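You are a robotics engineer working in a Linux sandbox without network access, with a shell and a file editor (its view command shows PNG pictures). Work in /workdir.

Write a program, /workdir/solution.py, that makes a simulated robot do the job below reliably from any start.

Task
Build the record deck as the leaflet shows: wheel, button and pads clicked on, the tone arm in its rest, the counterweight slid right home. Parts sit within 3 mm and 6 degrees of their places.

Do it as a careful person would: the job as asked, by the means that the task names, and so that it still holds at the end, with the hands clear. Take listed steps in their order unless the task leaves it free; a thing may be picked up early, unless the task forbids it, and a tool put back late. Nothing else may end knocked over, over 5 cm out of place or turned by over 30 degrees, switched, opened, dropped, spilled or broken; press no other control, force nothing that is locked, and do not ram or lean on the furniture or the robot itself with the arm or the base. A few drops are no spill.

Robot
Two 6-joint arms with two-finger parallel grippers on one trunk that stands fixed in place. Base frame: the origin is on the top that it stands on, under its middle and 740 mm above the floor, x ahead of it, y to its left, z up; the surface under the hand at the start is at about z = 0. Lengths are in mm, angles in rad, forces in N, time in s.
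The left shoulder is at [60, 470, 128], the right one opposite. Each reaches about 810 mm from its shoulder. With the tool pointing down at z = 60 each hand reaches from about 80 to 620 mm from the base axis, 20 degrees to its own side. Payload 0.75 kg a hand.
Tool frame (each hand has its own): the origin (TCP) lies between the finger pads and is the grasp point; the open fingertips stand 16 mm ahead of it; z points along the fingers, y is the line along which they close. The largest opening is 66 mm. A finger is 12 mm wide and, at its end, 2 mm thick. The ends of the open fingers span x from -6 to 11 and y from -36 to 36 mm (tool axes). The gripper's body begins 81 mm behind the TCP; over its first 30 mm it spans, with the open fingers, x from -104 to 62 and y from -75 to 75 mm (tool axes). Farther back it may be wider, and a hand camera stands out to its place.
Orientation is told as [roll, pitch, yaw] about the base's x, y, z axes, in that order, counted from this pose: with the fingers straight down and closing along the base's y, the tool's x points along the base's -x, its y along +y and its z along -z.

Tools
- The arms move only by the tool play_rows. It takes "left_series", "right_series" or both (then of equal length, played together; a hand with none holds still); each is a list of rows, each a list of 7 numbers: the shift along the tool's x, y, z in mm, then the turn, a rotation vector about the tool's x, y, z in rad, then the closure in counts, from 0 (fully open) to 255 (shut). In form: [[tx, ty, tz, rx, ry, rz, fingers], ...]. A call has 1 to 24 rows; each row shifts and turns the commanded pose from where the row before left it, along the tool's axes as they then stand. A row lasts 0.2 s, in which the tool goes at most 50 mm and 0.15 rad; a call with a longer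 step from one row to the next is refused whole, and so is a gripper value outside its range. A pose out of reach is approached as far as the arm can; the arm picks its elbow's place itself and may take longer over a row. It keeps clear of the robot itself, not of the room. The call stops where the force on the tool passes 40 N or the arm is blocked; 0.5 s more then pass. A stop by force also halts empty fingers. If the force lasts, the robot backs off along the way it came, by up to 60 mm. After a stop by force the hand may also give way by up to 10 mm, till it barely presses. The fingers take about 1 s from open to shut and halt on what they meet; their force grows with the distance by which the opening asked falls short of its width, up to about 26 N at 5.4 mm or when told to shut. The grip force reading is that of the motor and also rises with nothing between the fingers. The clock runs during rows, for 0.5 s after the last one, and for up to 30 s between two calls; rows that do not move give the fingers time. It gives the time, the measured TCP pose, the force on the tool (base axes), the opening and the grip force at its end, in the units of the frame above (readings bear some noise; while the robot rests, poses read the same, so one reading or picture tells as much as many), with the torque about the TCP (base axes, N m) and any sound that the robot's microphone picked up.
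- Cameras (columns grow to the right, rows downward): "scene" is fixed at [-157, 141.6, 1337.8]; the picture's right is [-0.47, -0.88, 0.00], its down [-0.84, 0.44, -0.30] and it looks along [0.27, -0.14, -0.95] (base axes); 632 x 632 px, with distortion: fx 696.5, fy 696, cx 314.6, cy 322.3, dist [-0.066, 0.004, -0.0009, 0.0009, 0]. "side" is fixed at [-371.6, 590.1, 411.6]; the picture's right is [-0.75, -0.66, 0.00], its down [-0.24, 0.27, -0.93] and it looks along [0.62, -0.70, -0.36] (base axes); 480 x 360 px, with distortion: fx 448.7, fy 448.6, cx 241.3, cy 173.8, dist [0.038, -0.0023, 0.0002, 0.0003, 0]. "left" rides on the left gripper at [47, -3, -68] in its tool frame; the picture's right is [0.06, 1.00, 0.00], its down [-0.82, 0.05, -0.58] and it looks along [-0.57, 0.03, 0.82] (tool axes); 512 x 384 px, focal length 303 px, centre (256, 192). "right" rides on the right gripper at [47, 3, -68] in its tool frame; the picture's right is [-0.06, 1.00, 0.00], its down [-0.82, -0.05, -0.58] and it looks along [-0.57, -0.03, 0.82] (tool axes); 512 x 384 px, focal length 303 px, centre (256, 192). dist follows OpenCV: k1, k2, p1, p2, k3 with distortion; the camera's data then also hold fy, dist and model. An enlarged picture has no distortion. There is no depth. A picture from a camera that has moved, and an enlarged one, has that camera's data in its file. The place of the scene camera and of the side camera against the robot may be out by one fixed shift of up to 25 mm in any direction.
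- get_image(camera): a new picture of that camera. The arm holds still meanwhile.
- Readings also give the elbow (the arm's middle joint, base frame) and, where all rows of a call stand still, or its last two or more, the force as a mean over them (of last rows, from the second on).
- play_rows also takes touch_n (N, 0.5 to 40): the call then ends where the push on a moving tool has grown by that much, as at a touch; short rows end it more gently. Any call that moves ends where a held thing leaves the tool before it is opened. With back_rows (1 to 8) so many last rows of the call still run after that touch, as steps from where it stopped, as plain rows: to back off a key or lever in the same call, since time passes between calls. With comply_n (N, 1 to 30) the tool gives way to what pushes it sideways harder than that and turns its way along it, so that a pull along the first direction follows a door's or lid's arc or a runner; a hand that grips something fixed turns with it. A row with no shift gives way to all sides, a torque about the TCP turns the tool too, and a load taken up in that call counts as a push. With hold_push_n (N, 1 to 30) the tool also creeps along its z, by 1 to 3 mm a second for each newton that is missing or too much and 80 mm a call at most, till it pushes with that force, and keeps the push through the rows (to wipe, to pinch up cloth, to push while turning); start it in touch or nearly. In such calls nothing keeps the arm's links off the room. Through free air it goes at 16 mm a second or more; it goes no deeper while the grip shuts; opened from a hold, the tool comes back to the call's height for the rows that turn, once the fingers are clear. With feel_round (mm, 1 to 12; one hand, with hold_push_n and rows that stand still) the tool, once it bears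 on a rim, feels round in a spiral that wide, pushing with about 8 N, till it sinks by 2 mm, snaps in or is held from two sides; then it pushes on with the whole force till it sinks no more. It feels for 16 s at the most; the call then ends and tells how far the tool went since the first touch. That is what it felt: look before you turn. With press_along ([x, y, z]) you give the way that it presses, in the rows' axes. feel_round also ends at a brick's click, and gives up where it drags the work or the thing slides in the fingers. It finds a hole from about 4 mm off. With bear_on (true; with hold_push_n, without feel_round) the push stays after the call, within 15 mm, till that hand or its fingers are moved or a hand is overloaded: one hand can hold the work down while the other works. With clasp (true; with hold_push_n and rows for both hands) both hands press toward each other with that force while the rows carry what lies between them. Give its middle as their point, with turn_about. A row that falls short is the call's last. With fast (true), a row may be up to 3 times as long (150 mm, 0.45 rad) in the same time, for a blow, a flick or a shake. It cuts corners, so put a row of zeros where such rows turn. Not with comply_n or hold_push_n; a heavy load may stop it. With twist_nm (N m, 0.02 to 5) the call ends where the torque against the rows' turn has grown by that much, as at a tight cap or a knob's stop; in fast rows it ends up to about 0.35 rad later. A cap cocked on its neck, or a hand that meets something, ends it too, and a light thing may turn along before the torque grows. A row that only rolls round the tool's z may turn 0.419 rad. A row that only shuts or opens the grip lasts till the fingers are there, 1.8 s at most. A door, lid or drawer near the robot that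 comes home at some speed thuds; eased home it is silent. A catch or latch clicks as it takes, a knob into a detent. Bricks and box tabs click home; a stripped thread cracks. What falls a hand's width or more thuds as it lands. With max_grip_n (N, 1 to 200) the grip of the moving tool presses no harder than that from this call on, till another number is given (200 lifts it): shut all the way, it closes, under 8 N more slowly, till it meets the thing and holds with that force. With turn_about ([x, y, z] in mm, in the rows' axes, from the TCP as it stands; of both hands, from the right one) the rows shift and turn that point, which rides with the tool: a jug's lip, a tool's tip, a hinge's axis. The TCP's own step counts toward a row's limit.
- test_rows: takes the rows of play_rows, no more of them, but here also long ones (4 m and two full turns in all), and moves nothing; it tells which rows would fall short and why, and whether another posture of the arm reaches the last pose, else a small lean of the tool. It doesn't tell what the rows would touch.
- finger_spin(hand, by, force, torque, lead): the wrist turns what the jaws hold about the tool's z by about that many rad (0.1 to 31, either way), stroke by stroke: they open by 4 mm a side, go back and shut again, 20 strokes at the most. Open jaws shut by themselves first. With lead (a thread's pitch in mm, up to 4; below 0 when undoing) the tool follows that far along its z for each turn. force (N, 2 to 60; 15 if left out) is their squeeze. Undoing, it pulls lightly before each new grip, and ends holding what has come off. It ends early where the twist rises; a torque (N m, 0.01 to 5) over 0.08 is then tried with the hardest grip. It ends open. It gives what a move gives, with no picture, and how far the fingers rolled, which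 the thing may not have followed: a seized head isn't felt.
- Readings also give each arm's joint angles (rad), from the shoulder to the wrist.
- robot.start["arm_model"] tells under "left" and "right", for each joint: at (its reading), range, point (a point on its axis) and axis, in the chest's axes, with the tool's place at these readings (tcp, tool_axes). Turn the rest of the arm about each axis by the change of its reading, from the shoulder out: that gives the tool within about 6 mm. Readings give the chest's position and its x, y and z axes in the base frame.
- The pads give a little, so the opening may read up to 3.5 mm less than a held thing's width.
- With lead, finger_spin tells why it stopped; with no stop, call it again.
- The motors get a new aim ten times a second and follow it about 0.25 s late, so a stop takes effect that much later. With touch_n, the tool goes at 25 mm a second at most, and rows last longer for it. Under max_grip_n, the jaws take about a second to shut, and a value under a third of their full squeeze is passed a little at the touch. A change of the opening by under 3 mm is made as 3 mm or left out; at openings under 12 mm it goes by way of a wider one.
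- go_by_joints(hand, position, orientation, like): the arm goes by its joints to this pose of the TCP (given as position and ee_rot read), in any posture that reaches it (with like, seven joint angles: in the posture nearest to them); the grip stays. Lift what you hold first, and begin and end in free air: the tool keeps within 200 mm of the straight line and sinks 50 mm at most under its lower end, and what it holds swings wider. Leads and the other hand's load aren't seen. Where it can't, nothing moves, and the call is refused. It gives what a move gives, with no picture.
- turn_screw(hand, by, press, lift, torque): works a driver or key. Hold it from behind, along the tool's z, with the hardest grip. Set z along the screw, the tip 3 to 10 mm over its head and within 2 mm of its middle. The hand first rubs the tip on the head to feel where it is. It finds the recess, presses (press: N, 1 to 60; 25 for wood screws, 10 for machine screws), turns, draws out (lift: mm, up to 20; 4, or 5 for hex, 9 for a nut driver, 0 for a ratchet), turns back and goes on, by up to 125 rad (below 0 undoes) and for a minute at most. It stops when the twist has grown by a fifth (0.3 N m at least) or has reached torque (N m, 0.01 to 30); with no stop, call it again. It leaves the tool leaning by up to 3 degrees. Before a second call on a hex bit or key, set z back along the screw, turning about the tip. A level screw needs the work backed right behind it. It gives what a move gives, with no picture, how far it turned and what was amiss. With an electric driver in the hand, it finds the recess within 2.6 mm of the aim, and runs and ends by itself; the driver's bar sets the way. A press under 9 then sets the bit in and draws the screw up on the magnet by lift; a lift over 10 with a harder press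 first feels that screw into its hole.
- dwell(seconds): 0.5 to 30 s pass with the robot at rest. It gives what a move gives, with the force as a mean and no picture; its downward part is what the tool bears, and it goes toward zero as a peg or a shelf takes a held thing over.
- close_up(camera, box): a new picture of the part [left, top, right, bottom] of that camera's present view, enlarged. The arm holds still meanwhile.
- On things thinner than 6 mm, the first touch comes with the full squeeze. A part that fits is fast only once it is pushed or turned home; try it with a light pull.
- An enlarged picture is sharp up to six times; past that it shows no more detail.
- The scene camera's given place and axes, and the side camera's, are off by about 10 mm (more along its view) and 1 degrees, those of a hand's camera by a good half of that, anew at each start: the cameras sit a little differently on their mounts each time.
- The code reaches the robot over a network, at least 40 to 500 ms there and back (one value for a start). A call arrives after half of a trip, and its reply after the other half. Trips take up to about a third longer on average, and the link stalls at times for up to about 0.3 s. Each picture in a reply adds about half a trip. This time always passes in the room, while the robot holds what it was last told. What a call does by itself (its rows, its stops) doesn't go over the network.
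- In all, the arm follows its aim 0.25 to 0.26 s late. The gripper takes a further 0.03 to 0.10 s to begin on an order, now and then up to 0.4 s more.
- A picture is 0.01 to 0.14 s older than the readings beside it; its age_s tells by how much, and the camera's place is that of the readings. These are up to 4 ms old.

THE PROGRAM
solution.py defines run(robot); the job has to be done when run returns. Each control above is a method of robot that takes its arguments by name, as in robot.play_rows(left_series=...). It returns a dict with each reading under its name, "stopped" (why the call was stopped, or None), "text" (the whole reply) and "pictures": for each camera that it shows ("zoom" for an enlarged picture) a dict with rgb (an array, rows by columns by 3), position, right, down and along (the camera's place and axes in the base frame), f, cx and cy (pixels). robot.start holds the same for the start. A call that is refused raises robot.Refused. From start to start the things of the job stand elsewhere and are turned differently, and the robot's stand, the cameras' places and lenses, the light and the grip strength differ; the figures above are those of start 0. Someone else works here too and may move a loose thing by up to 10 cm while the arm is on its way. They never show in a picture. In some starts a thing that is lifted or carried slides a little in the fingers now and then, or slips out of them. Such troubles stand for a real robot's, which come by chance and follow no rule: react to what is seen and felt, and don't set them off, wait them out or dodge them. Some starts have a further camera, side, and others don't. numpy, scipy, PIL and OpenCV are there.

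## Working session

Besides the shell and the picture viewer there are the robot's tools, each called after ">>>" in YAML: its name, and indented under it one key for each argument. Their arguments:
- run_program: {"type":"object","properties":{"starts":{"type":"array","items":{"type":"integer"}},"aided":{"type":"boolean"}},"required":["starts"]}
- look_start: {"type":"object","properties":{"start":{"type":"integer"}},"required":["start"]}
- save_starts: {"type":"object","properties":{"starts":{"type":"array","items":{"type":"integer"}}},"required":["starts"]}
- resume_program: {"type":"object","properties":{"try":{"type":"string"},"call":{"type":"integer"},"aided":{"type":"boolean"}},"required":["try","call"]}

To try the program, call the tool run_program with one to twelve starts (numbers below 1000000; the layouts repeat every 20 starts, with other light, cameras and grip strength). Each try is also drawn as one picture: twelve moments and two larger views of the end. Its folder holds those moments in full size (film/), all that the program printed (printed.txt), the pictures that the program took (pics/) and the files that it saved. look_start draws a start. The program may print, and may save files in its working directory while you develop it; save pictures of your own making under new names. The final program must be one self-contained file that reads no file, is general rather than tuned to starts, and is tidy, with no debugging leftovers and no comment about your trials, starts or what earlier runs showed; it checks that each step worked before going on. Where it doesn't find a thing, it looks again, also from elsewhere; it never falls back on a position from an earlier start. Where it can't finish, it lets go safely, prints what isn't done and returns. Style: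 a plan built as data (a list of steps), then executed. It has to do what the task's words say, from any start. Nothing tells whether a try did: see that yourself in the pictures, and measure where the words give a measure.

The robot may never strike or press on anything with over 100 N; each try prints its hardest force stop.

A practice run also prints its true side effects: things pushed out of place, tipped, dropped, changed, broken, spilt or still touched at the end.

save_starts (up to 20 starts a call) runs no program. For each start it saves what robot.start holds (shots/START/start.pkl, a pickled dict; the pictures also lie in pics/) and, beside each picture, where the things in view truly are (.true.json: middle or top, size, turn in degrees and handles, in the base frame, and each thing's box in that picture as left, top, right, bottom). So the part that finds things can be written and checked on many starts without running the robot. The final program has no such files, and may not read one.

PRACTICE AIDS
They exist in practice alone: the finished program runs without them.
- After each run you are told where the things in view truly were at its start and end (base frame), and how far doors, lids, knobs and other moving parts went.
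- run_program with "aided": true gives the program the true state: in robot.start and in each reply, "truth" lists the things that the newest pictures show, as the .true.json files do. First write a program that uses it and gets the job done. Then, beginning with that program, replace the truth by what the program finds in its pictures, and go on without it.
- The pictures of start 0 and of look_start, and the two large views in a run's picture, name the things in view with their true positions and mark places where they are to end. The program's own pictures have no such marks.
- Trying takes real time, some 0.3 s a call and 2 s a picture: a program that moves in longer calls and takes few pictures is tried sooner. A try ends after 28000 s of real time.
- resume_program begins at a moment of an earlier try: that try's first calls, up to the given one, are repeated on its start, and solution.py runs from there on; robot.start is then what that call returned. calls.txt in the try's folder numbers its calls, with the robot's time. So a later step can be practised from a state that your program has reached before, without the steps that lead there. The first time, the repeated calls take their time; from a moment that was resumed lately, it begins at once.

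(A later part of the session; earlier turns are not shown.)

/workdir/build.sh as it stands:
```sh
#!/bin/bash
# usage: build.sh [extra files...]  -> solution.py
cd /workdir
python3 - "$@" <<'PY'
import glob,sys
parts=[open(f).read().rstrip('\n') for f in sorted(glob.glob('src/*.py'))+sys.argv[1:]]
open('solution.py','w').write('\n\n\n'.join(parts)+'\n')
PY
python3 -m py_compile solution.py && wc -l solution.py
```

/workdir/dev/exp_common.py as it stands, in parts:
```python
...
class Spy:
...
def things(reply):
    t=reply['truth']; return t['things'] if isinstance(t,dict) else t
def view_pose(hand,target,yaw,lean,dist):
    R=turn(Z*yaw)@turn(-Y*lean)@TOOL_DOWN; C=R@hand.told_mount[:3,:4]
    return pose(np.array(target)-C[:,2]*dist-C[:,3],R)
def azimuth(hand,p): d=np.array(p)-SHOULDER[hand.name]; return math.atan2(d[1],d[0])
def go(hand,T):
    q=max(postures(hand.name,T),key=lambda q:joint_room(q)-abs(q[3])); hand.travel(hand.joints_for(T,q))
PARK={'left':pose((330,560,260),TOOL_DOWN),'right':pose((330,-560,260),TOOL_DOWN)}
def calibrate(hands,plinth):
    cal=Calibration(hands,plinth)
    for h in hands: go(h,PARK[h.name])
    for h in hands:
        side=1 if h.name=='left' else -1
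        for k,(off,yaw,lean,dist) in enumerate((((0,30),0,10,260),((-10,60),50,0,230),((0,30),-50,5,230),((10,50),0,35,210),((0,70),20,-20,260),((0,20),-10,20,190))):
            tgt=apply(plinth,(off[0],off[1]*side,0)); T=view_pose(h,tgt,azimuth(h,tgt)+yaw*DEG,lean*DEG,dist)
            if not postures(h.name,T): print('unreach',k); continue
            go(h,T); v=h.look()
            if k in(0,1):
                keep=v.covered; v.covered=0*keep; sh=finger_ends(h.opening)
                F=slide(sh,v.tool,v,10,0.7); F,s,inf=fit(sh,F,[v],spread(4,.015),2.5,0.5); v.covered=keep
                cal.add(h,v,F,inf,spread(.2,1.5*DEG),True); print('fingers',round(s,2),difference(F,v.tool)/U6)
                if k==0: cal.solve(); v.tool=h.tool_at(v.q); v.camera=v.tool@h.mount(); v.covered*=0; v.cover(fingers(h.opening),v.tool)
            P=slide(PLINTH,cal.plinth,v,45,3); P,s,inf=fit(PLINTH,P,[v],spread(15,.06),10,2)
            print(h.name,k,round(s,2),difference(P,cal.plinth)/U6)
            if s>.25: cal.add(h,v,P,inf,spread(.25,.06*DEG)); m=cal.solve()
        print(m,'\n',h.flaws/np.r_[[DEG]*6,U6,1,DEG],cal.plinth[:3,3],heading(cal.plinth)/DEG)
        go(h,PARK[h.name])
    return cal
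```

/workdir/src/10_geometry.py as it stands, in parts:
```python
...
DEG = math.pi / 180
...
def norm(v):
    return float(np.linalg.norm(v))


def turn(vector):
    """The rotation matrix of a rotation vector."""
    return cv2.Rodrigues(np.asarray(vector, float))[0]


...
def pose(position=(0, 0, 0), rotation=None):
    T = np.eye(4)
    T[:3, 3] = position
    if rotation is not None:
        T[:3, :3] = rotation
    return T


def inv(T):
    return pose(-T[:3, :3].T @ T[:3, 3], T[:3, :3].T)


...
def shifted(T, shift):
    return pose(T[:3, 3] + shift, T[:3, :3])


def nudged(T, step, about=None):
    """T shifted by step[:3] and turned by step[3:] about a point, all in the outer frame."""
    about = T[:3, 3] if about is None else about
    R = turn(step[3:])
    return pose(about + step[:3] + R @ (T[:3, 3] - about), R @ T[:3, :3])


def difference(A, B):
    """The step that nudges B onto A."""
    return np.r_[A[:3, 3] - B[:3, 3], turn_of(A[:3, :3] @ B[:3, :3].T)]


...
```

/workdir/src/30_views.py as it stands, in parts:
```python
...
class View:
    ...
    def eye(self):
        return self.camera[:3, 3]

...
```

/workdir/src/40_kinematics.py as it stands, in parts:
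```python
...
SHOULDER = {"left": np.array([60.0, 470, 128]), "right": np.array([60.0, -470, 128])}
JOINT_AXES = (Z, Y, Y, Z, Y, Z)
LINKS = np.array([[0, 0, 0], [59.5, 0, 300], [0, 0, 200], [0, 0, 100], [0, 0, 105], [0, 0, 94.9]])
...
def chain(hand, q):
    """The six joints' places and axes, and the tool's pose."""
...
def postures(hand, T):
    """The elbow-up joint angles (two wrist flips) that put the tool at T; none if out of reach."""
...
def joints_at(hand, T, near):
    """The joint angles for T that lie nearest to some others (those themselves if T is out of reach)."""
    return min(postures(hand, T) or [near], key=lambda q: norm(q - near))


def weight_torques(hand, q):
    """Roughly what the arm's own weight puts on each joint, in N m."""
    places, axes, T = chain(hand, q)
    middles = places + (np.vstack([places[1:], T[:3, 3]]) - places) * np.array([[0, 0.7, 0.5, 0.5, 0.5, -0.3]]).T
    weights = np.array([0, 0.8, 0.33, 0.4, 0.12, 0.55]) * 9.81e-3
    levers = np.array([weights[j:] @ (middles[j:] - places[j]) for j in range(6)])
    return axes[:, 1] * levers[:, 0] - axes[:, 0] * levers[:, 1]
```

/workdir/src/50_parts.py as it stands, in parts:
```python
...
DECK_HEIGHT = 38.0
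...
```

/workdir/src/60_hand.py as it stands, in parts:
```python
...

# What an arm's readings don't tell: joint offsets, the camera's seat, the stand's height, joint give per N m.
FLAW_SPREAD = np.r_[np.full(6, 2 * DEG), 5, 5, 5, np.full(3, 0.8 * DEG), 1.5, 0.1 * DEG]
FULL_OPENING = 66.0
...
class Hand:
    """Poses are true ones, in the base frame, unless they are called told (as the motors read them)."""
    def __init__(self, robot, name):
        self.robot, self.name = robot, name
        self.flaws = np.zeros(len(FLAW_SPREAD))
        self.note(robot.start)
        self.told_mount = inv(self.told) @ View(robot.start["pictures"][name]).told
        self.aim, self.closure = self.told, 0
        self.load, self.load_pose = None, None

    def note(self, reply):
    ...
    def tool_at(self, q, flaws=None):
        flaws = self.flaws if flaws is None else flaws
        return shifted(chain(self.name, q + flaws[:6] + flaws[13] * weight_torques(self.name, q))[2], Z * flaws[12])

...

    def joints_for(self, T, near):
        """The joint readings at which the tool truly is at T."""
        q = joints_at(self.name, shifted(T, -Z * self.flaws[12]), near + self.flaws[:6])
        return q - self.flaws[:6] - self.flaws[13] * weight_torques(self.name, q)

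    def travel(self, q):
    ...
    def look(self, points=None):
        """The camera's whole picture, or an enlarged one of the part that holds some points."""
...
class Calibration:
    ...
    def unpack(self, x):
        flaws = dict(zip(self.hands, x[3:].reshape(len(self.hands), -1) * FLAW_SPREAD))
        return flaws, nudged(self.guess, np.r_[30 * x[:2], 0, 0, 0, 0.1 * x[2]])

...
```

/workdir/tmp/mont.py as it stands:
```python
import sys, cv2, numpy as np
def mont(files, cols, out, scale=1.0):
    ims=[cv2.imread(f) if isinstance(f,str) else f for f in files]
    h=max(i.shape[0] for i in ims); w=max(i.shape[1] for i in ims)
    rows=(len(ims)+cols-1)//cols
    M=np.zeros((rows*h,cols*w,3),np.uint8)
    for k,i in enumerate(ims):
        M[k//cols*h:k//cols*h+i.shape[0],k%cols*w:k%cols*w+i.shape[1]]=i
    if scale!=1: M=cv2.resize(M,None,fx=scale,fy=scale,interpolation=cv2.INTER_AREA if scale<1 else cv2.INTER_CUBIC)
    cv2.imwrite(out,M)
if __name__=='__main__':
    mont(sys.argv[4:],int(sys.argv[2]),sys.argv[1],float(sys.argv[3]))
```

```bash
cd /workdir && cat > dev/calib5.py <<'EOF'
exec(open('dev/lib.py').read())
from scipy.optimize import least_squares
out=pickle.load(open('tmp/calib3.pkl','rb')); _,M=pickle.load(open('tmp/calib2.pkl','rb'))
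U6=np.array([1,1,1,DEG,DEG,DEG])
G=dict(off=(6,2),cam=(6,[5,5,5,.8,.8,.8]),bz=(1,2),bxy=(2,5),btilt=(2,1),sag=(4,.3),lash=(4,.5),dirn=(6,.3),link=(4,2),twist=(5,.5),gain=(6,1),side=(3,2))
def model(h,e,p):
    q=e['q']; g=e['g']
    q=q+p['off']*DEG+np.r_[0,p['sag'],0]*g*DEG+np.r_[0,p['lash'],0]*np.tanh(g/.02)*DEG+p['dirn']*np.sign(e['qc']-q)*DEG+p['gain']/100*(q-e['qm'])
    T=pose(SHOULDER[h]+np.r_[p['bxy'],p['bz']],turn(np.r_[p['btilt'],0]*DEG))
    L=LINKS.copy(); L[1,2]+=p['link'][0]; L[2,2]+=p['link'][1]; L[0,0]+=p['link'][2]; L[3,0]+=p['link'][3]; L[1,1]+=p['side'][0]; L[3,1]+=p['side'][1]; L[4,0]+=p['side'][2]
    for j in range(6):
        T=T@pose(rotation=turn(JOINT_AXES[j]*q[j]))@pose(L[j],turn(X*p['twist'][j]*DEG) if j<5 else None)
    return T@M[h]@nudged(np.eye(4),p['cam']*U6)
def solve(E,h,names):
    sd=np.concatenate([np.ones(G[n][0])*G[n][1] for n in names])
    def unp(x):
        p={n:np.zeros(G[n][0]) for n in G}; i=0; x=x*sd
        for n in names: p[n]=x[i:i+G[n][0]]; i+=G[n][0]
        return p
    def raw(x): p=unp(x); return np.array([difference(model(h,e,p)@e['Tcp'],e['T'])/U6 for e in E])
    f=lambda x:np.r_[(raw(x)/[.25,.25,.25,.08,.08,.05]).ravel(),x]
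    r=least_squares(f,np.zeros(len(sd)),loss='soft_l1',f_scale=2,max_nfev=12); J=r.jac
    return unp(r.x),raw(r.x),r.cost+.5*np.linalg.slogdet(J.T@J)[1]
S={}
for s in range(3):
  for h in('left','right'):
    E=S[s,h]=[e for e in out if e['s']==s and e['h']==h and e['sup']>.6]; qm=np.mean([e['q'] for e in E],0)
    for e in E: e['g']=weight_torques(h,e['q']); e['qm']=qm
base=['off','cam','bz']
for extra in ([],['bxy'],['btilt'],['sag'],['lash'],['dirn'],['link'],['twist'],['gain'],['side']):
    R=[solve(E,h,base+extra) for (s,h),E in S.items()]
    print(extra,np.array([r[2] for r in R]).round(0),round(sum(r[2] for r in R)),1.48*np.median(abs(np.vstack([r[1] for r in R])),0))
    if extra: print('     ',*[r[0][extra[0]].round(2) for r in R])
    else: print('     ',*[r[0]['off'].round(2) for r in R])
EOF
time python3 dev/calib5.py
```

```text
[] [275. 193. 278. 248. 339. 328.] 1660 [0.397 0.481 0.624 0.175 0.187 0.058]
      [-0.6  -0.39  0.29  0.12 -1.67 -1.22] [-0.48  0.2  -0.17  0.16  1.11 -0.02] [ 0.24 -0.13  0.15 -0.82 -0.28 -2.49] [-0.58 -0.12 -0.07  0.42  1.25  0.88] [-0.72 -0.12  0.07  0.72 -1.54 -1.82] [-0.43  0.38 -0.19 -0.77  1.25 -2.02]
['bxy'] [183. 116. 245. 154. 205. 224.] 1127 [0.234 0.232 0.242 0.098 0.118 0.056]
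      [-5.71 -0.11] [4.39 0.29] [-4.15 -0.46] [ 6.16 -1.35] [-7.24 -2.16] [3.55 2.84]
['btilt'] [256. 180. 197. 209. 235. 220.] 1298 [0.263 0.439 0.534 0.137 0.09  0.055]
      [ 0.2  -0.22] [0.36 0.01] [-0.04 -0.6 ] [0.31 0.27] [ 0.07 -0.61] [ 0.31 -0.22]
['sag'] [235. 167. 258. 237. 329. 216.] 1441 [0.334 0.342 0.263 0.204 0.156 0.061]
      [ 0.04 -0.06  0.2  -0.41] [-0.05  0.02 -0.49 -0.02] [ 0.02 -0.27 -0.68 -0.24] [-0.03  0.18 -0.07 -0.04] [ 0.03  0.01 -0.02 -0.02] [-0.07 -0.   -0.09  0.01]
['lash'] [341. 191. 270. 254. 315. 211.] 1582 [0.324 0.337 0.517 0.22  0.159 0.05 ]
      [-0.01  0.02  0.02 -0.05] [ 0.01 -0.01 -0.06 -0.  ] [-0.01  0.01 -0.09 -0.04] [-0.01 -0.01 -0.01  0.01] [-0.01  0.01 -0.1  -0.09] [ 0.02 -0.   -0.01  0.06]
['dirn'] [288. 204. 289. 261. 340. 260.] 1641 [0.333 0.397 0.509 0.185 0.172 0.059]
      [-0.   -0.03 -0.02 -0.02  0.02 -0.  ] [ 0.   -0.03  0.01  0.02 -0.02 -0.01] [ 0.   -0.   -0.02  0.03  0.01 -0.02] [ 0.   -0.01  0.02  0.02 -0.    0.01] [ 0.01  0.   -0.03  0.04  0.02 -0.  ] [-0.   -0.01  0.05  0.05  0.01  0.01]
['link'] [236. 145. 268. 221. 310. 320.] 1499 [0.339 0.329 0.247 0.161 0.162 0.057]
      [ 0.21  0.18 -2.38 -1.02] [0.76 0.8  1.16 0.65] [ 0.11  0.34 -2.2   0.22] [-0.15  0.72  0.69  0.78] [-0.06  0.06 -2.03 -0.33] [0.3  1.02 0.91 0.77]
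['twist'] [272. 193. 252. 230. 312. 312.] 1571 [0.323 0.469 0.653 0.149 0.142 0.056]
      [ 0.26  0.03 -0.03  0.16  0.08] [ 0.2  -0.02  0.02 -0.01 -0.03] [ 0.25 -0.02 -0.25  0.29 -0.1 ] [ 0.15 -0.16 -0.19  0.01 -0.14] [ 0.28 -0.11 -0.08  0.   -0.08] [ 0.07 -0.03  0.02 -0.12 -0.01]
['gain'] [235. 161. 256. 237. 315. 197.] 1402 [0.28  0.306 0.239 0.204 0.155 0.055]
      [ 0.42  0.5   0.12 -0.05  0.3   0.  ] [-0.3  -0.14  0.3   0.29  0.24 -0.04] [ 0.76  0.63  0.25  0.38 -0.09  0.01] [-0.25 -0.16  0.12  0.02  0.04 -0.08] [0.46 0.46 0.11 0.19 0.06 0.01] [-0.44 -0.5   0.13  0.44  0.2   0.02]
['side'] [245. 174. 236. 220. 284. 309.] 1468 [0.432 0.457 0.482 0.137 0.145 0.057]
      [-1.25  0.19  2.69] [-0.85 -0.11 -2.15] [-1.31 -1.34  1.78] [-1.73 -0.47 -1.61] [-2.12 -0.61  2.1 ] [-0.22  0.35 -0.98]
real	0m56.879s
user	0m53.709s
sys	0m0.092s
```

```bash
cd /workdir && sed -i "s/^base=.*/base=['off','cam','bz','bxy']/; s/^for extra in .*/for extra in ([],['btilt'],['sag'],['lash'],['dirn'],['link'],['twist'],['gain'],['side']):/; s/max_nfev=12/max_nfev=30/" dev/calib5.py && sed -i "s/print('     ',\*\[r\[0\]\['off'\].round(2) for r in R\])/[print('     ',r[0]['off'],r[0]['cam'],r[0]['bxy'],r[0]['bz']) for r in R]/" dev/calib5.py && time python3 dev/calib5.py
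```

```text
[] [183. 116. 245. 154. 205. 102.] 1005 [0.18  0.211 0.217 0.095 0.113 0.05 ]
      [-0.106 -0.119  0.046  0.168 -1.783 -0.766] [ 2.08  -4.166  1.786 -0.263 -0.412 -0.503] [-5.565 -0.031] [-0.139]
      [-0.047 -0.187  0.181  0.175  1.128  0.368] [-1.172  7.404 -1.604 -0.325 -0.309 -0.113] [4.389 0.287] [-0.163]
      [ 0.631  0.038 -0.013 -0.795 -0.367 -2.12 ] [ 4.433  2.133  3.337 -0.215  0.425 -0.184] [-4.152 -0.457] [0.152]
      [ 0.045 -0.372  0.153  0.458  1.295  1.438] [ 7.176 -2.029  0.634 -0.383 -0.243 -0.053] [ 6.185 -1.363] [-0.878]
      [ 0.044  0.047 -0.071  0.75  -1.664 -1.112] [ 0.049 -1.499  5.045  0.088  0.299 -0.005] [-7.236 -2.165] [-0.445]
      [-0.062 -0.091  0.474 -0.707  1.194 -1.675] [-2.29   3.893  8.251  0.05   0.688  0.199] [4.572 1.513] [0.068]
['btilt'] [188. 118. 183. 149. 153.  95.] 886 [0.157 0.178 0.185 0.075 0.075 0.046]
      [-0.11 -0.05] [0.15 0.02] [-0.15 -0.6 ] [0.09 0.18] [-0.17 -0.5 ] [-0.01 -0.25]
['sag'] [188. 120. 230. 160. 200. 108.] 1006 [0.188 0.215 0.222 0.083 0.1   0.048]
      [ 0.    0.06 -0.11 -0.32] [ 0.01  0.03 -0.17 -0.18] [-0.02 -0.29 -0.84  0.09] [ 0.    0.06 -0.04 -0.09] [-0.01 -0.09 -0.57 -0.21] [-0.01 -0.07 -0.02 -0.05]
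['lash'] [189. 121. 237. 161. 199. 109.] 1015 [0.214 0.207 0.226 0.085 0.101 0.048]
      [-0.01  0.   -0.02 -0.02] [-0.01  0.01 -0.03 -0.02] [ 0.   -0.   -0.08  0.01] [-0.02  0.01 -0.01 -0.01] [ 0.   -0.01 -0.07 -0.02] [-0.01  0.03 -0.   -0.  ]
['dirn'] [203. 136. 256. 173. 215. 117.] 1101 [0.179 0.222 0.219 0.09  0.098 0.05 ]
      [ 0.   -0.01 -0.   -0.    0.01 -0.01] [-0.   -0.01  0.01  0.    0.01 -0.01] [-0.01 -0.02  0.01  0.04  0.03 -0.04] [ 0.01  0.01  0.01  0.   -0.    0.01] [ 0.   -0.   -0.01  0.04  0.01 -0.01] [ 0.    0.   -0.01  0.01  0.01 -0.01]
['link'] [186. 120. 242. 157. 208. 104.] 1018 [0.176 0.202 0.197 0.096 0.112 0.046]
      [ 0.88  0.47  1.26 -0.24] [0.47 0.67 0.37 0.5 ] [1.28 1.5  1.03 1.09] [-0.2   0.75 -0.77  0.44] [0.73 0.39 0.76 0.24] [ 0.71  0.21  0.67 -0.68]
['twist'] [187. 126. 230. 163. 193. 107.] 1006 [0.155 0.199 0.248 0.08  0.084 0.047]
      [0.04 0.14 0.07 0.13 0.16] [ 0.01 -0.01 -0.04  0.01 -0.07] [ 0.19  0.05 -0.2   0.33 -0.05] [ 0.01 -0.01 -0.1   0.07 -0.04] [ 0.19  0.09 -0.1   0.26  0.05] [-0.1   0.05  0.12 -0.06  0.02]
['gain'] [193. 128. 228. 168. 204. 114.] 1035 [0.171 0.201 0.208 0.086 0.095 0.041]
      [0.32 0.24 0.19 0.13 0.2  0.  ] [0.1  0.22 0.17 0.14 0.13 0.01] [ 0.5   0.34  0.43  0.6   0.09 -0.02] [-0.14 -0.02  0.04  0.03  0.08 -0.06] [ 0.27  0.2   0.19  0.39  0.1  -0.02] [0.31 0.16 0.12 0.05 0.12 0.06]
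['side'] [185. 119. 229. 153. 200. 101.] 987 [0.203 0.202 0.197 0.087 0.104 0.051]
      [ 0.12  0.49 -0.45] [ 0.23 -0.59  0.27] [-0.73 -1.22  0.92] [ 0.23 -0.76  0.73] [-0.25 -0.75  0.58] [0.65 0.51 0.16]
real	1m12.073s
user	1m9.404s
sys	0m0.056s
```

```bash
cd /workdir
python3 - <<'EOF'
s=open('/workdir/src/40_kinematics.py').read()
s=s[:s.index('\n\ndef weight_torques')]
open('/workdir/src/40_kinematics.py','w').write(s)
s=open('/workdir/dev/lib.py').read()
s+='''
def weight_torques(hand, q):
    places, axes, T = chain(hand, q)
    middles = places + (np.vstack([places[1:], T[:3, 3]]) - places) * np.array([[0, 0.7, 0.5, 0.5, 0.5, -0.3]]).T
    weights = np.array([0, 0.8, 0.33, 0.4, 0.12, 0.55]) * 9.81e-3
    levers = np.array([weights[j:] @ (middles[j:] - places[j]) for j in range(6)])
    return axes[:, 1] * levers[:, 0] - axes[:, 0] * levers[:, 1]
U6=np.array([1,1,1,DEG,DEG,DEG])
'''
open('/workdir/dev/lib.py','w').write(s)
s=open('/workdir/src/60_hand.py').read()
s=s.replace('''# What an arm's readings don't tell: joint offsets, the camera's seat, the stand's height, joint give per N m.
FLAW_SPREAD = np.r_[np.full(6, 2 * DEG), 5, 5, 5, np.full(3, 0.8 * DEG), 1.5, 0.1 * DEG]''','''# What an arm's readings don't tell: six joint offsets, a step of the camera's mount, a step of the arm's base.
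FLAW_SPREAD = np.r_[np.array([0.5, 0.4, 0.4, 2, 2, 2]) * DEG, 5, 5, 5, np.full(3, 0.6 * DEG),
                    5, 4, 1.5, np.array([0.3, 0.4, 0.1]) * DEG]''')
s=s.replace('''        return shifted(chain(self.name, q + flaws[:6] + flaws[13] * weight_torques(self.name, q))[2], Z * flaws[12])''','''        return nudged(chain(self.name, q + flaws[:6])[2], flaws[12:], SHOULDER[self.name])''')
s=s.replace('''        q = joints_at(self.name, shifted(T, -Z * self.flaws[12]), near + self.flaws[:6])
        return q - self.flaws[:6] - self.flaws[13] * weight_torques(self.name, q)
''','''        return min(self.postures(T) or [near], key=lambda q: norm(q - near))
''')
s=s.replace('''    def joints_for(self''','''    def postures(self, T):
        """The joint readings at which the tool truly is at T."""
        base = nudged(np.eye(4), self.flaws[12:], SHOULDER[self.name])
        return [q - self.flaws[:6] for q in postures(self.name, inv(base) @ T)]

    def joints_for(self''').replace('''near):
        """The joint readings at which the tool truly is at T."""
''','''near):
''')
s=s.replace("0.1 * x[2]])","2 * DEG * x[2]])")
s=s.replace('''        self.load, self.load_pose = None, None
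''','''        self.load, self.load_pose = None, None
''')
open('/workdir/src/60_hand.py','w').write(s)
s=open('/workdir/dev/exp_common.py').read()
s=s.replace("h.flaws/np.r_[[DEG]*6,U6,1,DEG]","h.flaws/np.r_[[DEG]*6,U6,U6]")
s=s.replace("(((0,30),0,10,260),((-10,60),50,0,230),((0,30),-50,5,230),((10,50),0,35,210),((0,70),20,-20,260),((0,20),-10,20,190))","(((0,30),0,0,280),((-10,60),50,-5,250),((0,30),-50,0,260),((10,-30),0,25,300),((0,70),20,-25,260),((0,-40),-10,5,250))")
open('/workdir/dev/exp_common.py','w').write(s)
EOF
cat > dev/exp1.py <<'EOF'
def run(robot):
    robot=Spy(robot)
    tr={t['name']:t for t in things(robot.start)}; hands=[Hand(robot,n) for n in('left','right')]
    t0=time.time()
    cal=calibrate(hands,pose([*tr['record deck plinth']['centre'][:2],DECK_HEIGHT]))
    print('calls',robot.n,time.time()-t0,hands[1].reply['clock'])
    views=[]
    for h,sg in zip(hands,(1,-1)):
        c=cal.plinth[:3,3]+[30,280*sg,-30]
        for off,yaw,lean in(((0,0),0,-25),((40,0),0,5),((-40,0),-40*sg,-10),((0,0),60*-sg,0)):
            go(h,view_pose(h,c+[*off,0],yaw*DEG,lean*DEG,290)); v=h.look(); views.append((h.name,v.rgb.astype(np.uint8),v.f,v.centre,v.camera,v.covered))
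            for dx in(-70,70):
                v=h.look(c+[dx,0,0]+np.array([[-70,-100,0],[70,100,0],[-70,100,0],[70,-100,0]])*.8); views.append((h.name,v.rgb.astype(np.uint8),v.f,v.centre,v.camera,v.covered))
        go(h,PARK[h.name])
    pickle.dump(dict(views=views,flaws=[h.flaws for h in hands],mounts=[h.told_mount for h in hands],plinth=cal.plinth,truth=things(robot.start),aims=[h.aim for h in hands]),open('state.pkl','wb'))
EOF
./build.sh dev/exp_common.py dev/exp1.py
```

```text
780 solution.py
```

>>> run_program:
  starts: [0,2,7]
  aided: true

```text
start 0: the program crashed; ended at 13 s after 11 calls; force stops 0; side effects: none; picture: runs/010_start0/film.png
truly, at the start (base frame, mm): brass bearing middle [186.0, -220.0, 24.0], turned -107.0 degrees; platter spindle middle [419.0, -274.0, 45.0], turned -104.0 degrees; spoked platter middle [340.0, 250.0, 31.0], turned -90.0 degrees; arm pillar middle [434.0, -340.0, 44.0], turned 39.0 degrees; arm rest middle [395.0, -235.0, 44.0], turned -90.0 degrees; silver tone arm middle [306.0, -375.0, 30.0], turned -90.0 degrees; counterweight middle [357.0, -269.0, 19.0], turned 109.0 degrees; drive wheel middle [131.0, -294.0, 12.0], turned 165.0 degrees; cream start button middle [322.0, -310.0, 17.0], turned -84.0 degrees; red record pad middle [151.0, 316.0, 10.0], turned 73.0 degrees; red record pad middle [42.0, 289.0, 6.0], turned -117.0 degrees; red record pad middle [204.0, 147.0, 14.0], turned -2.0 degrees; record deck plinth middle [270.0, -30.0, 26.0], turned -90.0 degrees; leaflet middle [562.0, 11.0, 133.0], turned -90.0 degrees; parts board middle [300.0, -310.0, 17.0], turned -90.0 degrees; parts board middle [300.0, 250.0, 14.0], turned -90.0 degrees
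truly, at the end (base frame, mm): brass bearing middle [186.0, -220.0, 24.0], turned -107.0 degrees; platter spindle middle [419.0, -274.0, 45.0], turned -104.0 degrees; spoked platter middle [340.0, 250.0, 31.0], turned -90.0 degrees; arm pillar middle [434.0, -340.0, 44.0], turned 39.0 degrees; arm rest middle [395.0, -235.0, 44.0], turned -90.0 degrees; silver tone arm middle [306.0, -375.0, 30.0], turned -90.0 degrees; counterweight middle [357.0, -269.0, 19.0], turned 109.0 degrees; drive wheel middle [131.0, -294.0, 12.0], turned 165.0 degrees; cream start button middle [322.0, -310.0, 17.0], turned -84.0 degrees; red record pad middle [151.0, 316.0, 10.0], turned 73.0 degrees; red record pad middle [42.0, 289.0, 6.0], turned -117.0 degrees; red record pad middle [204.0, 147.0, 14.0], turned -2.0 degrees; record deck plinth middle [270.0, -30.0, 26.0], turned -90.0 degrees; parts board middle [300.0, 250.0, 14.0], turned -90.0 degrees; parts board middle [300.0, -310.0, 17.0], turned -90.0 degrees; leaflet middle [562.0, 11.0, 133.0], turned -90.0 degrees
fingers 0.79 [-0.27 -2.95  3.32 -0.41 -0.38 -0.05]
left 0 0.71 [ 0.01 10.95 -5.48  2.27  0.4  -0.83]
fingers 0.83 [-0.   -0.02  0.07 -0.07 -0.55 -0.02]
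left 1 0.75 [-1.29  0.16 -1.44  0.2   0.62  0.08]
left 2 0.67 [ 0.5   0.74  0.22  0.09 -0.11 -0.01]
left 3 0.72 [-0.04  0.93 -0.67  0.02  0.13  0.04]
Traceback (most recent call last):
  File "solution.py", line 770, in run
    cal=calibrate(hands,pose([*tr['record deck plinth']['centre'][:2],DECK_HEIGHT]))
  File "solution.py", line 752, in calibrate
    go(h,T); v=h.look()
    ~~^^^^^
  File "solution.py", line 742, in go
    q=max(postures(hand.name,T),key=lambda q:joint_room(q)-abs(q[3])); hand.travel(hand.joints_for(T,q))
                                                                       ~~~~~~~~~~~^^^^^^^^^^^^^^^^^^^^^^
  File "solution.py", line 627, in travel
    self.note(self.robot.go_by_joints(
              ~~~~~~~~~~~~~~~~~~~~~~~^
  File "solution.py", line 730, in call
    r=f(**kw); s.n+=1
Refused: it found no way there; nothing moved

start 2: the program crashed; ended at 38 s after 24 calls; force stops 0; side effects: none; picture: runs/010_start2/film.png
truly, at the start (base frame, mm): brass bearing middle [200.0, -160.0, 16.0], turned 125.0 degrees; platter spindle middle [291.0, -144.0, 37.0], turned -46.0 degrees; spoked platter middle [374.0, 287.0, 31.0], turned -91.0 degrees; arm pillar middle [474.0, -246.0, 44.0], turned -102.0 degrees; arm rest middle [445.0, -185.0, 44.0], turned -90.0 degrees; silver tone arm middle [356.0, -325.0, 30.0], turned -90.0 degrees; counterweight middle [409.0, -290.0, 19.0], turned 155.0 degrees; drive wheel middle [237.0, -214.0, 20.0], turned -32.0 degrees; cream start button middle [385.0, -237.0, 17.0], turned 107.0 degrees; red record pad middle [236.0, 385.0, 14.0], turned 117.0 degrees; red record pad middle [204.0, 303.0, 14.0], turned 114.0 degrees; red record pad middle [208.0, 229.0, 14.0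], turned -114.0 degrees; record deck plinth middle [320.0, 20.0, 26.0], turned -90.0 degrees; parts board middle [350.0, -260.0, 17.0], turned -90.0 degrees; leaflet middle [610.0, 20.0, 133.0], turned -90.0 degrees; parts board middle [334.0, 288.0, 14.0], turned -91.0 degrees
truly, at the end (base frame, mm): brass bearing middle [200.0, -160.0, 16.0], turned 125.0 degrees; platter spindle middle [291.0, -144.0, 37.0], turned -46.0 degrees; spoked platter middle [374.0, 287.0, 31.0], turned -91.0 degrees; arm pillar middle [474.0, -246.0, 44.0], turned -102.0 degrees; arm rest middle [445.0, -185.0, 44.0], turned -90.0 degrees; silver tone arm middle [356.0, -325.0, 30.0], turned -90.0 degrees; counterweight middle [409.0, -290.0, 19.0], turned 155.0 degrees; drive wheel middle [237.0, -214.0, 20.0], turned -32.0 degrees; cream start button middle [385.0, -237.0, 17.0], turned 107.0 degrees; red record pad middle [236.0, 385.0, 14.0], turned 117.0 degrees; red record pad middle [204.0, 303.0, 14.0], turned 114.0 degrees; red record pad middle [208.0, 229.0, 14.0], turned -114.0 degrees; record deck plinth middle [320.0, 20.0, 26.0], turned -90.0 degrees; parts board middle [350.0, -260.0, 17.0], turned -90.0 degrees; parts board middle [334.0, 288.0, 14.0], turned -91.0 degrees; leaflet middle [610.0, 20.0, 133.0], turned -90.0 degrees
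fingers 0.81 [-0.83  1.19  4.36 -0.13  0.34 -0.09]
left 0 0.77 [-6.21  6.92 -2.49  0.98  1.64 -1.28]
fingers 0.83 [-0.02  0.04  0.15 -0.25  0.08 -0.05]
left 1 0.76 [ 1.67 -0.85  0.37 -0.06 -0.02 -0.03]
left 2 0.71 [ 0.14 -0.12 -0.57 -0.14 -0.12  0.09]
left 3 0.76 [-0.26  0.76  0.1  -0.08  0.32 -0.1 ]
left 4 0.74 [ 0.26 -0.2  -0.2  -0.02  0.16 -0.13]
left 5 0.73 [-0.22  0.07  0.03 -0.01 -0.06  0.06]
[0.74 0.94 0.6  1.4  1.31 1.16 1.4  0.75] 
 [-0.03  0.11 -0.23  0.71 -1.49 -1.47 -0.22 -1.26  4.55  0.02  0.25  0.05 -0.18 -0.04 -1.15  0.07 -0.09 -0.  ] [326.6   22.03  38.  ] 0.15418216270052681
fingers 0.66 [-3.07 -5.49  0.84 -0.98  0.89  0.31]
right 0 0.6 [-5.    5.59  8.7   1.94 -0.78 -1.8 ]
fingers 0.61 [-1.26 -1.33  4.   -1.2  -0.79 -0.32]
right 1 0.7 [-0.17 -0.01  2.26  0.29 -0.15 -0.2 ]
right 2 0.74 [-2.44  0.6   1.03 -0.15  0.2  -0.18]
right 3 0.65 [-0.83 -0.62  0.44 -0.07  0.08 -0.01]
Traceback (most recent call last):
  File "solution.py", line 770, in run
    cal=calibrate(hands,pose([*tr['record deck plinth']['centre'][:2],DECK_HEIGHT]))
  File "solution.py", line 752, in calibrate
    go(h,T); v=h.look()
    ~~^^^^^
  File "solution.py", line 742, in go
    q=max(postures(hand.name,T),key=lambda q:joint_room(q)-abs(q[3])); hand.travel(hand.joints_for(T,q))
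                                                                       ~~~~~~~~~~~^^^^^^^^^^^^^^^^^^^^^^
  File "solution.py", line 627, in travel
    self.note(self.robot.go_by_joints(
              ~~~~~~~~~~~~~~~~~~~~~~~^
  File "solution.py", line 730, in call
    r=f(**kw); s.n+=1
Refused: it found no way there; nothing moved

start 7: the program crashed; ended at 33 s after 24 calls; force stops 0; side effects: none; picture: runs/010_start7/film.png
truly, at the start (base frame, mm): brass bearing middle [210.0, -190.0, 24.0], turned 162.0 degrees; platter spindle middle [350.0, -172.0, 45.0], turned -159.0 degrees; spoked platter middle [389.0, 292.0, 31.0], turned -90.0 degrees; arm pillar middle [367.0, -237.0, 44.0], turned -165.0 degrees; arm rest middle [437.0, -193.0, 44.0], turned -89.0 degrees; silver tone arm middle [350.0, -334.0, 30.0], turned -89.0 degrees; counterweight middle [460.0, -285.0, 19.0], turned -172.0 degrees; drive wheel middle [187.0, -232.0, 12.0], turned 76.0 degrees; cream start button middle [331.0, -292.0, 17.0], turned 70.0 degrees; red record pad middle [233.0, 376.0, 14.0], turned -148.0 degrees; red record pad middle [90.0, 287.0, 6.0], turned -62.0 degrees; red record pad middle [212.0, 233.0, 14.0], turned -114.0 degrees; record deck plinth middle [320.0, 20.0, 26.0], turned -90.0 degrees; parts board middle [349.0, 292.0, 14.0], turned -90.0 degrees; leaflet middle [610.0, 32.0, 133.0], turned -90.0 degrees; parts board middle [343.0, -269.0, 17.0], turned -89.0 degrees
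truly, at the end (base frame, mm): brass bearing middle [210.0, -190.0, 24.0], turned 162.0 degrees; platter spindle middle [350.0, -172.0, 45.0], turned -159.0 degrees; spoked platter middle [389.0, 292.0, 31.0], turned -90.0 degrees; arm pillar middle [367.0, -237.0, 44.0], turned -165.0 degrees; arm rest middle [437.0, -193.0, 44.0], turned -89.0 degrees; silver tone arm middle [350.0, -334.0, 30.0], turned -89.0 degrees; counterweight middle [460.0, -285.0, 19.0], turned -172.0 degrees; drive wheel middle [187.0, -232.0, 12.0], turned 76.0 degrees; cream start button middle [331.0, -292.0, 17.0], turned 70.0 degrees; red record pad middle [233.0, 376.0, 14.0], turned -148.0 degrees; red record pad middle [90.0, 287.0, 6.0], turned -62.0 degrees; red record pad middle [212.0, 233.0, 14.0], turned -114.0 degrees; record deck plinth middle [320.0, 20.0, 26.0], turned -90.0 degrees; parts board middle [343.0, -269.0, 17.0], turned -89.0 degrees; parts board middle [349.0, 292.0, 14.0], turned -90.0 degrees; leaflet middle [610.0, 32.0, 133.0], turned -90.0 degrees
fingers 0.67 [ 3.06 -2.75  1.66 -0.9  -0.67 -0.17]
left 0 0.65 [ 16.6  -10.47   8.01  -1.47  -4.62   1.86]
fingers 0.82 [ 0.    0.05  0.25 -0.43 -0.79 -0.38]
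left 1 0.72 [-1.39  0.13  0.49  0.39 -0.24  0.08]
left 2 0.64 [-0.64 -0.32 -0.55  0.14  0.04  0.12]
left 3 0.73 [ 0.69  1.56 -0.64  0.2   0.22  0.03]
left 4 0.67 [ 0.33 -0.09 -0.65  0.05  0.05 -0.14]
left 5 0.72 [-0.64 -0.19  0.55 -0.02  0.29 -0.05]
[0.93 2.12 0.67 1.41 2.09 2.63 1.55 2.22] 
 [ 0.07  0.12 -0.31 -3.    3.3   2.52 -0.7  -3.42 -0.73  0.63 -0.08  0.12  0.41  0.11 -0.47 -0.09  0.09  0.  ] [305.32  13.62  38.  ] -0.4895733218722296
fingers 0.64 [-2.06 -3.19 -4.71 -0.37  0.5   0.69]
right 0 0.69 [ 26.62 -16.52  -4.15  -3.49   0.25  -1.8 ]
fingers 0.56 [-3.59 -1.48  0.89 -0.17 -0.38 -0.75]
right 1 0.77 [ 0.06  0.43 -0.19 -0.63  0.03  0.01]
right 2 0.76 [ 0.3   0.93 -0.67 -0.84 -0.96 -0.03]
right 3 0.74 [-1.15 -3.62 -0.72 -0.17 -0.3  -0.04]
Traceback (most recent call last):
  File "solution.py", line 770, in run
    cal=calibrate(hands,pose([*tr['record deck plinth']['centre'][:2],DECK_HEIGHT]))
  File "solution.py", line 752, in calibrate
    go(h,T); v=h.look()
    ~~^^^^^
  File "solution.py", line 742, in go
    q=max(postures(hand.name,T),key=lambda q:joint_room(q)-abs(q[3])); hand.travel(hand.joints_for(T,q))
                                                                       ~~~~~~~~~~~^^^^^^^^^^^^^^^^^^^^^^
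  File "solution.py", line 627, in travel
    self.note(self.robot.go_by_joints(
              ~~~~~~~~~~~~~~~~~~~~~~~^
  File "solution.py", line 730, in call
    r=f(**kw); s.n+=1
Refused: it found no way there; nothing moved
```

```bash
cd /workdir && python3 - <<'EOF'
import pickle,numpy as np
d=pickle.load(open('shots/0/start.pkl','rb'))
for h in('left','right'):
    print([ (np.degrees(j['range']).round(1).tolist()) for j in d['arm_model'][h]['joints']] if 'joints' in d['arm_model'][h] else d['arm_model'][h])
exec(open('dev/lib.py').read())
class H: pass
h=H(); h.name='left'; _,M=pickle.load(open('tmp/calib2.pkl','rb')); h.told_mount=M['left']
exec(open('dev/exp_common.py').read())
t=np.array([270,40,38.]); T=view_pose(h,t,azimuth(h,t)+20*DEG,-25*DEG,260); print(T[:3,3],np.array(postures('left',T))/DEG)
EOF
```

```text
{'at': [0.97616, 0.79971, 0.0, 0.31468, -0.00017, 2.04378, 0.97407], 'range': [[-3.05433, 3.05433], [-1.81514, 1.22173], [0.0, 0.0], [0.03491, 3.10669], [-3.05433, 3.05433], [-1.8326, 2.19911], [-3.05433, 3.05433]], 'point': [[60.0, 470.0, -48.0], [60.0, 470.0, 0.0], [60.0, 470.0, 0.0], [203.8, 257.4, 166.4], [304.3, 108.7, 254.6], [354.6, 34.4, 298.7], [353.6, 35.8, 193.9]], 'axis': [[0.0, 0.0, -1.0], [0.8284, 0.5602, 0.0], [0.0, 0.0, 0.0], [0.8284, 0.5602, 0.0], [-0.5028, 0.7435, -0.4409], [0.8283, 0.5602, 0.0001], [0.0091, -0.0137, 0.9999]], 'slides': [False, False, False, False, False, False, False], 'tcp': [352.9, 37.1, 99.0], 'tool_axes': [[-1.0, 0.0012, 0.0083], [0.0013, 0.9999, 0.0136], [-0.0083, 0.0137, -0.9999]]}
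{'at': [0.21537, 0.0096, 0.0, 1.55369, -0.00105, 1.5893, 0.21276], 'range': [[-3.05433, 3.05433], [-1.81514, 1.22173], [0.0, 0.0], [0.03491, 3.10669], [-3.05433, 3.05433], [-1.8326, 2.19911], [-3.05433, 3.05433]], 'point': [[60.0, -470.0, -48.0], [60.0, -470.0, 0.0], [60.0, -470.0, 0.0], [121.0, -456.7, 299.4], [316.4, -413.9, 300.9], [414.1, -392.5, 301.7], [413.0, -392.9, 196.9]], 'axis': [[0.0, 0.0, 1.0], [-0.2137, 0.9769, 0.0], [0.0, 0.0, 0.0], [-0.2137, 0.9769, 0.0], [0.9769, 0.2137, 0.0074], [-0.2137, 0.9769, -0.001], [-0.0106, -0.0034, -0.9999]], 'slides': [False, False, False, False, False, False, False], 'tcp': [412.0, -393.2, 101.9], 'tool_axes': [[-1.0, -0.0018, 0.0098], [-0.0018, 1.0, -0.0033], [-0.0098, -0.0034, -0.9999]]}
[243.06  57.34 212.01] [[ -62.64   40.63   34.64   -9.91  128.14  -23.18]
 [ -62.64   40.63   34.64  170.09 -128.14  156.82]]
```

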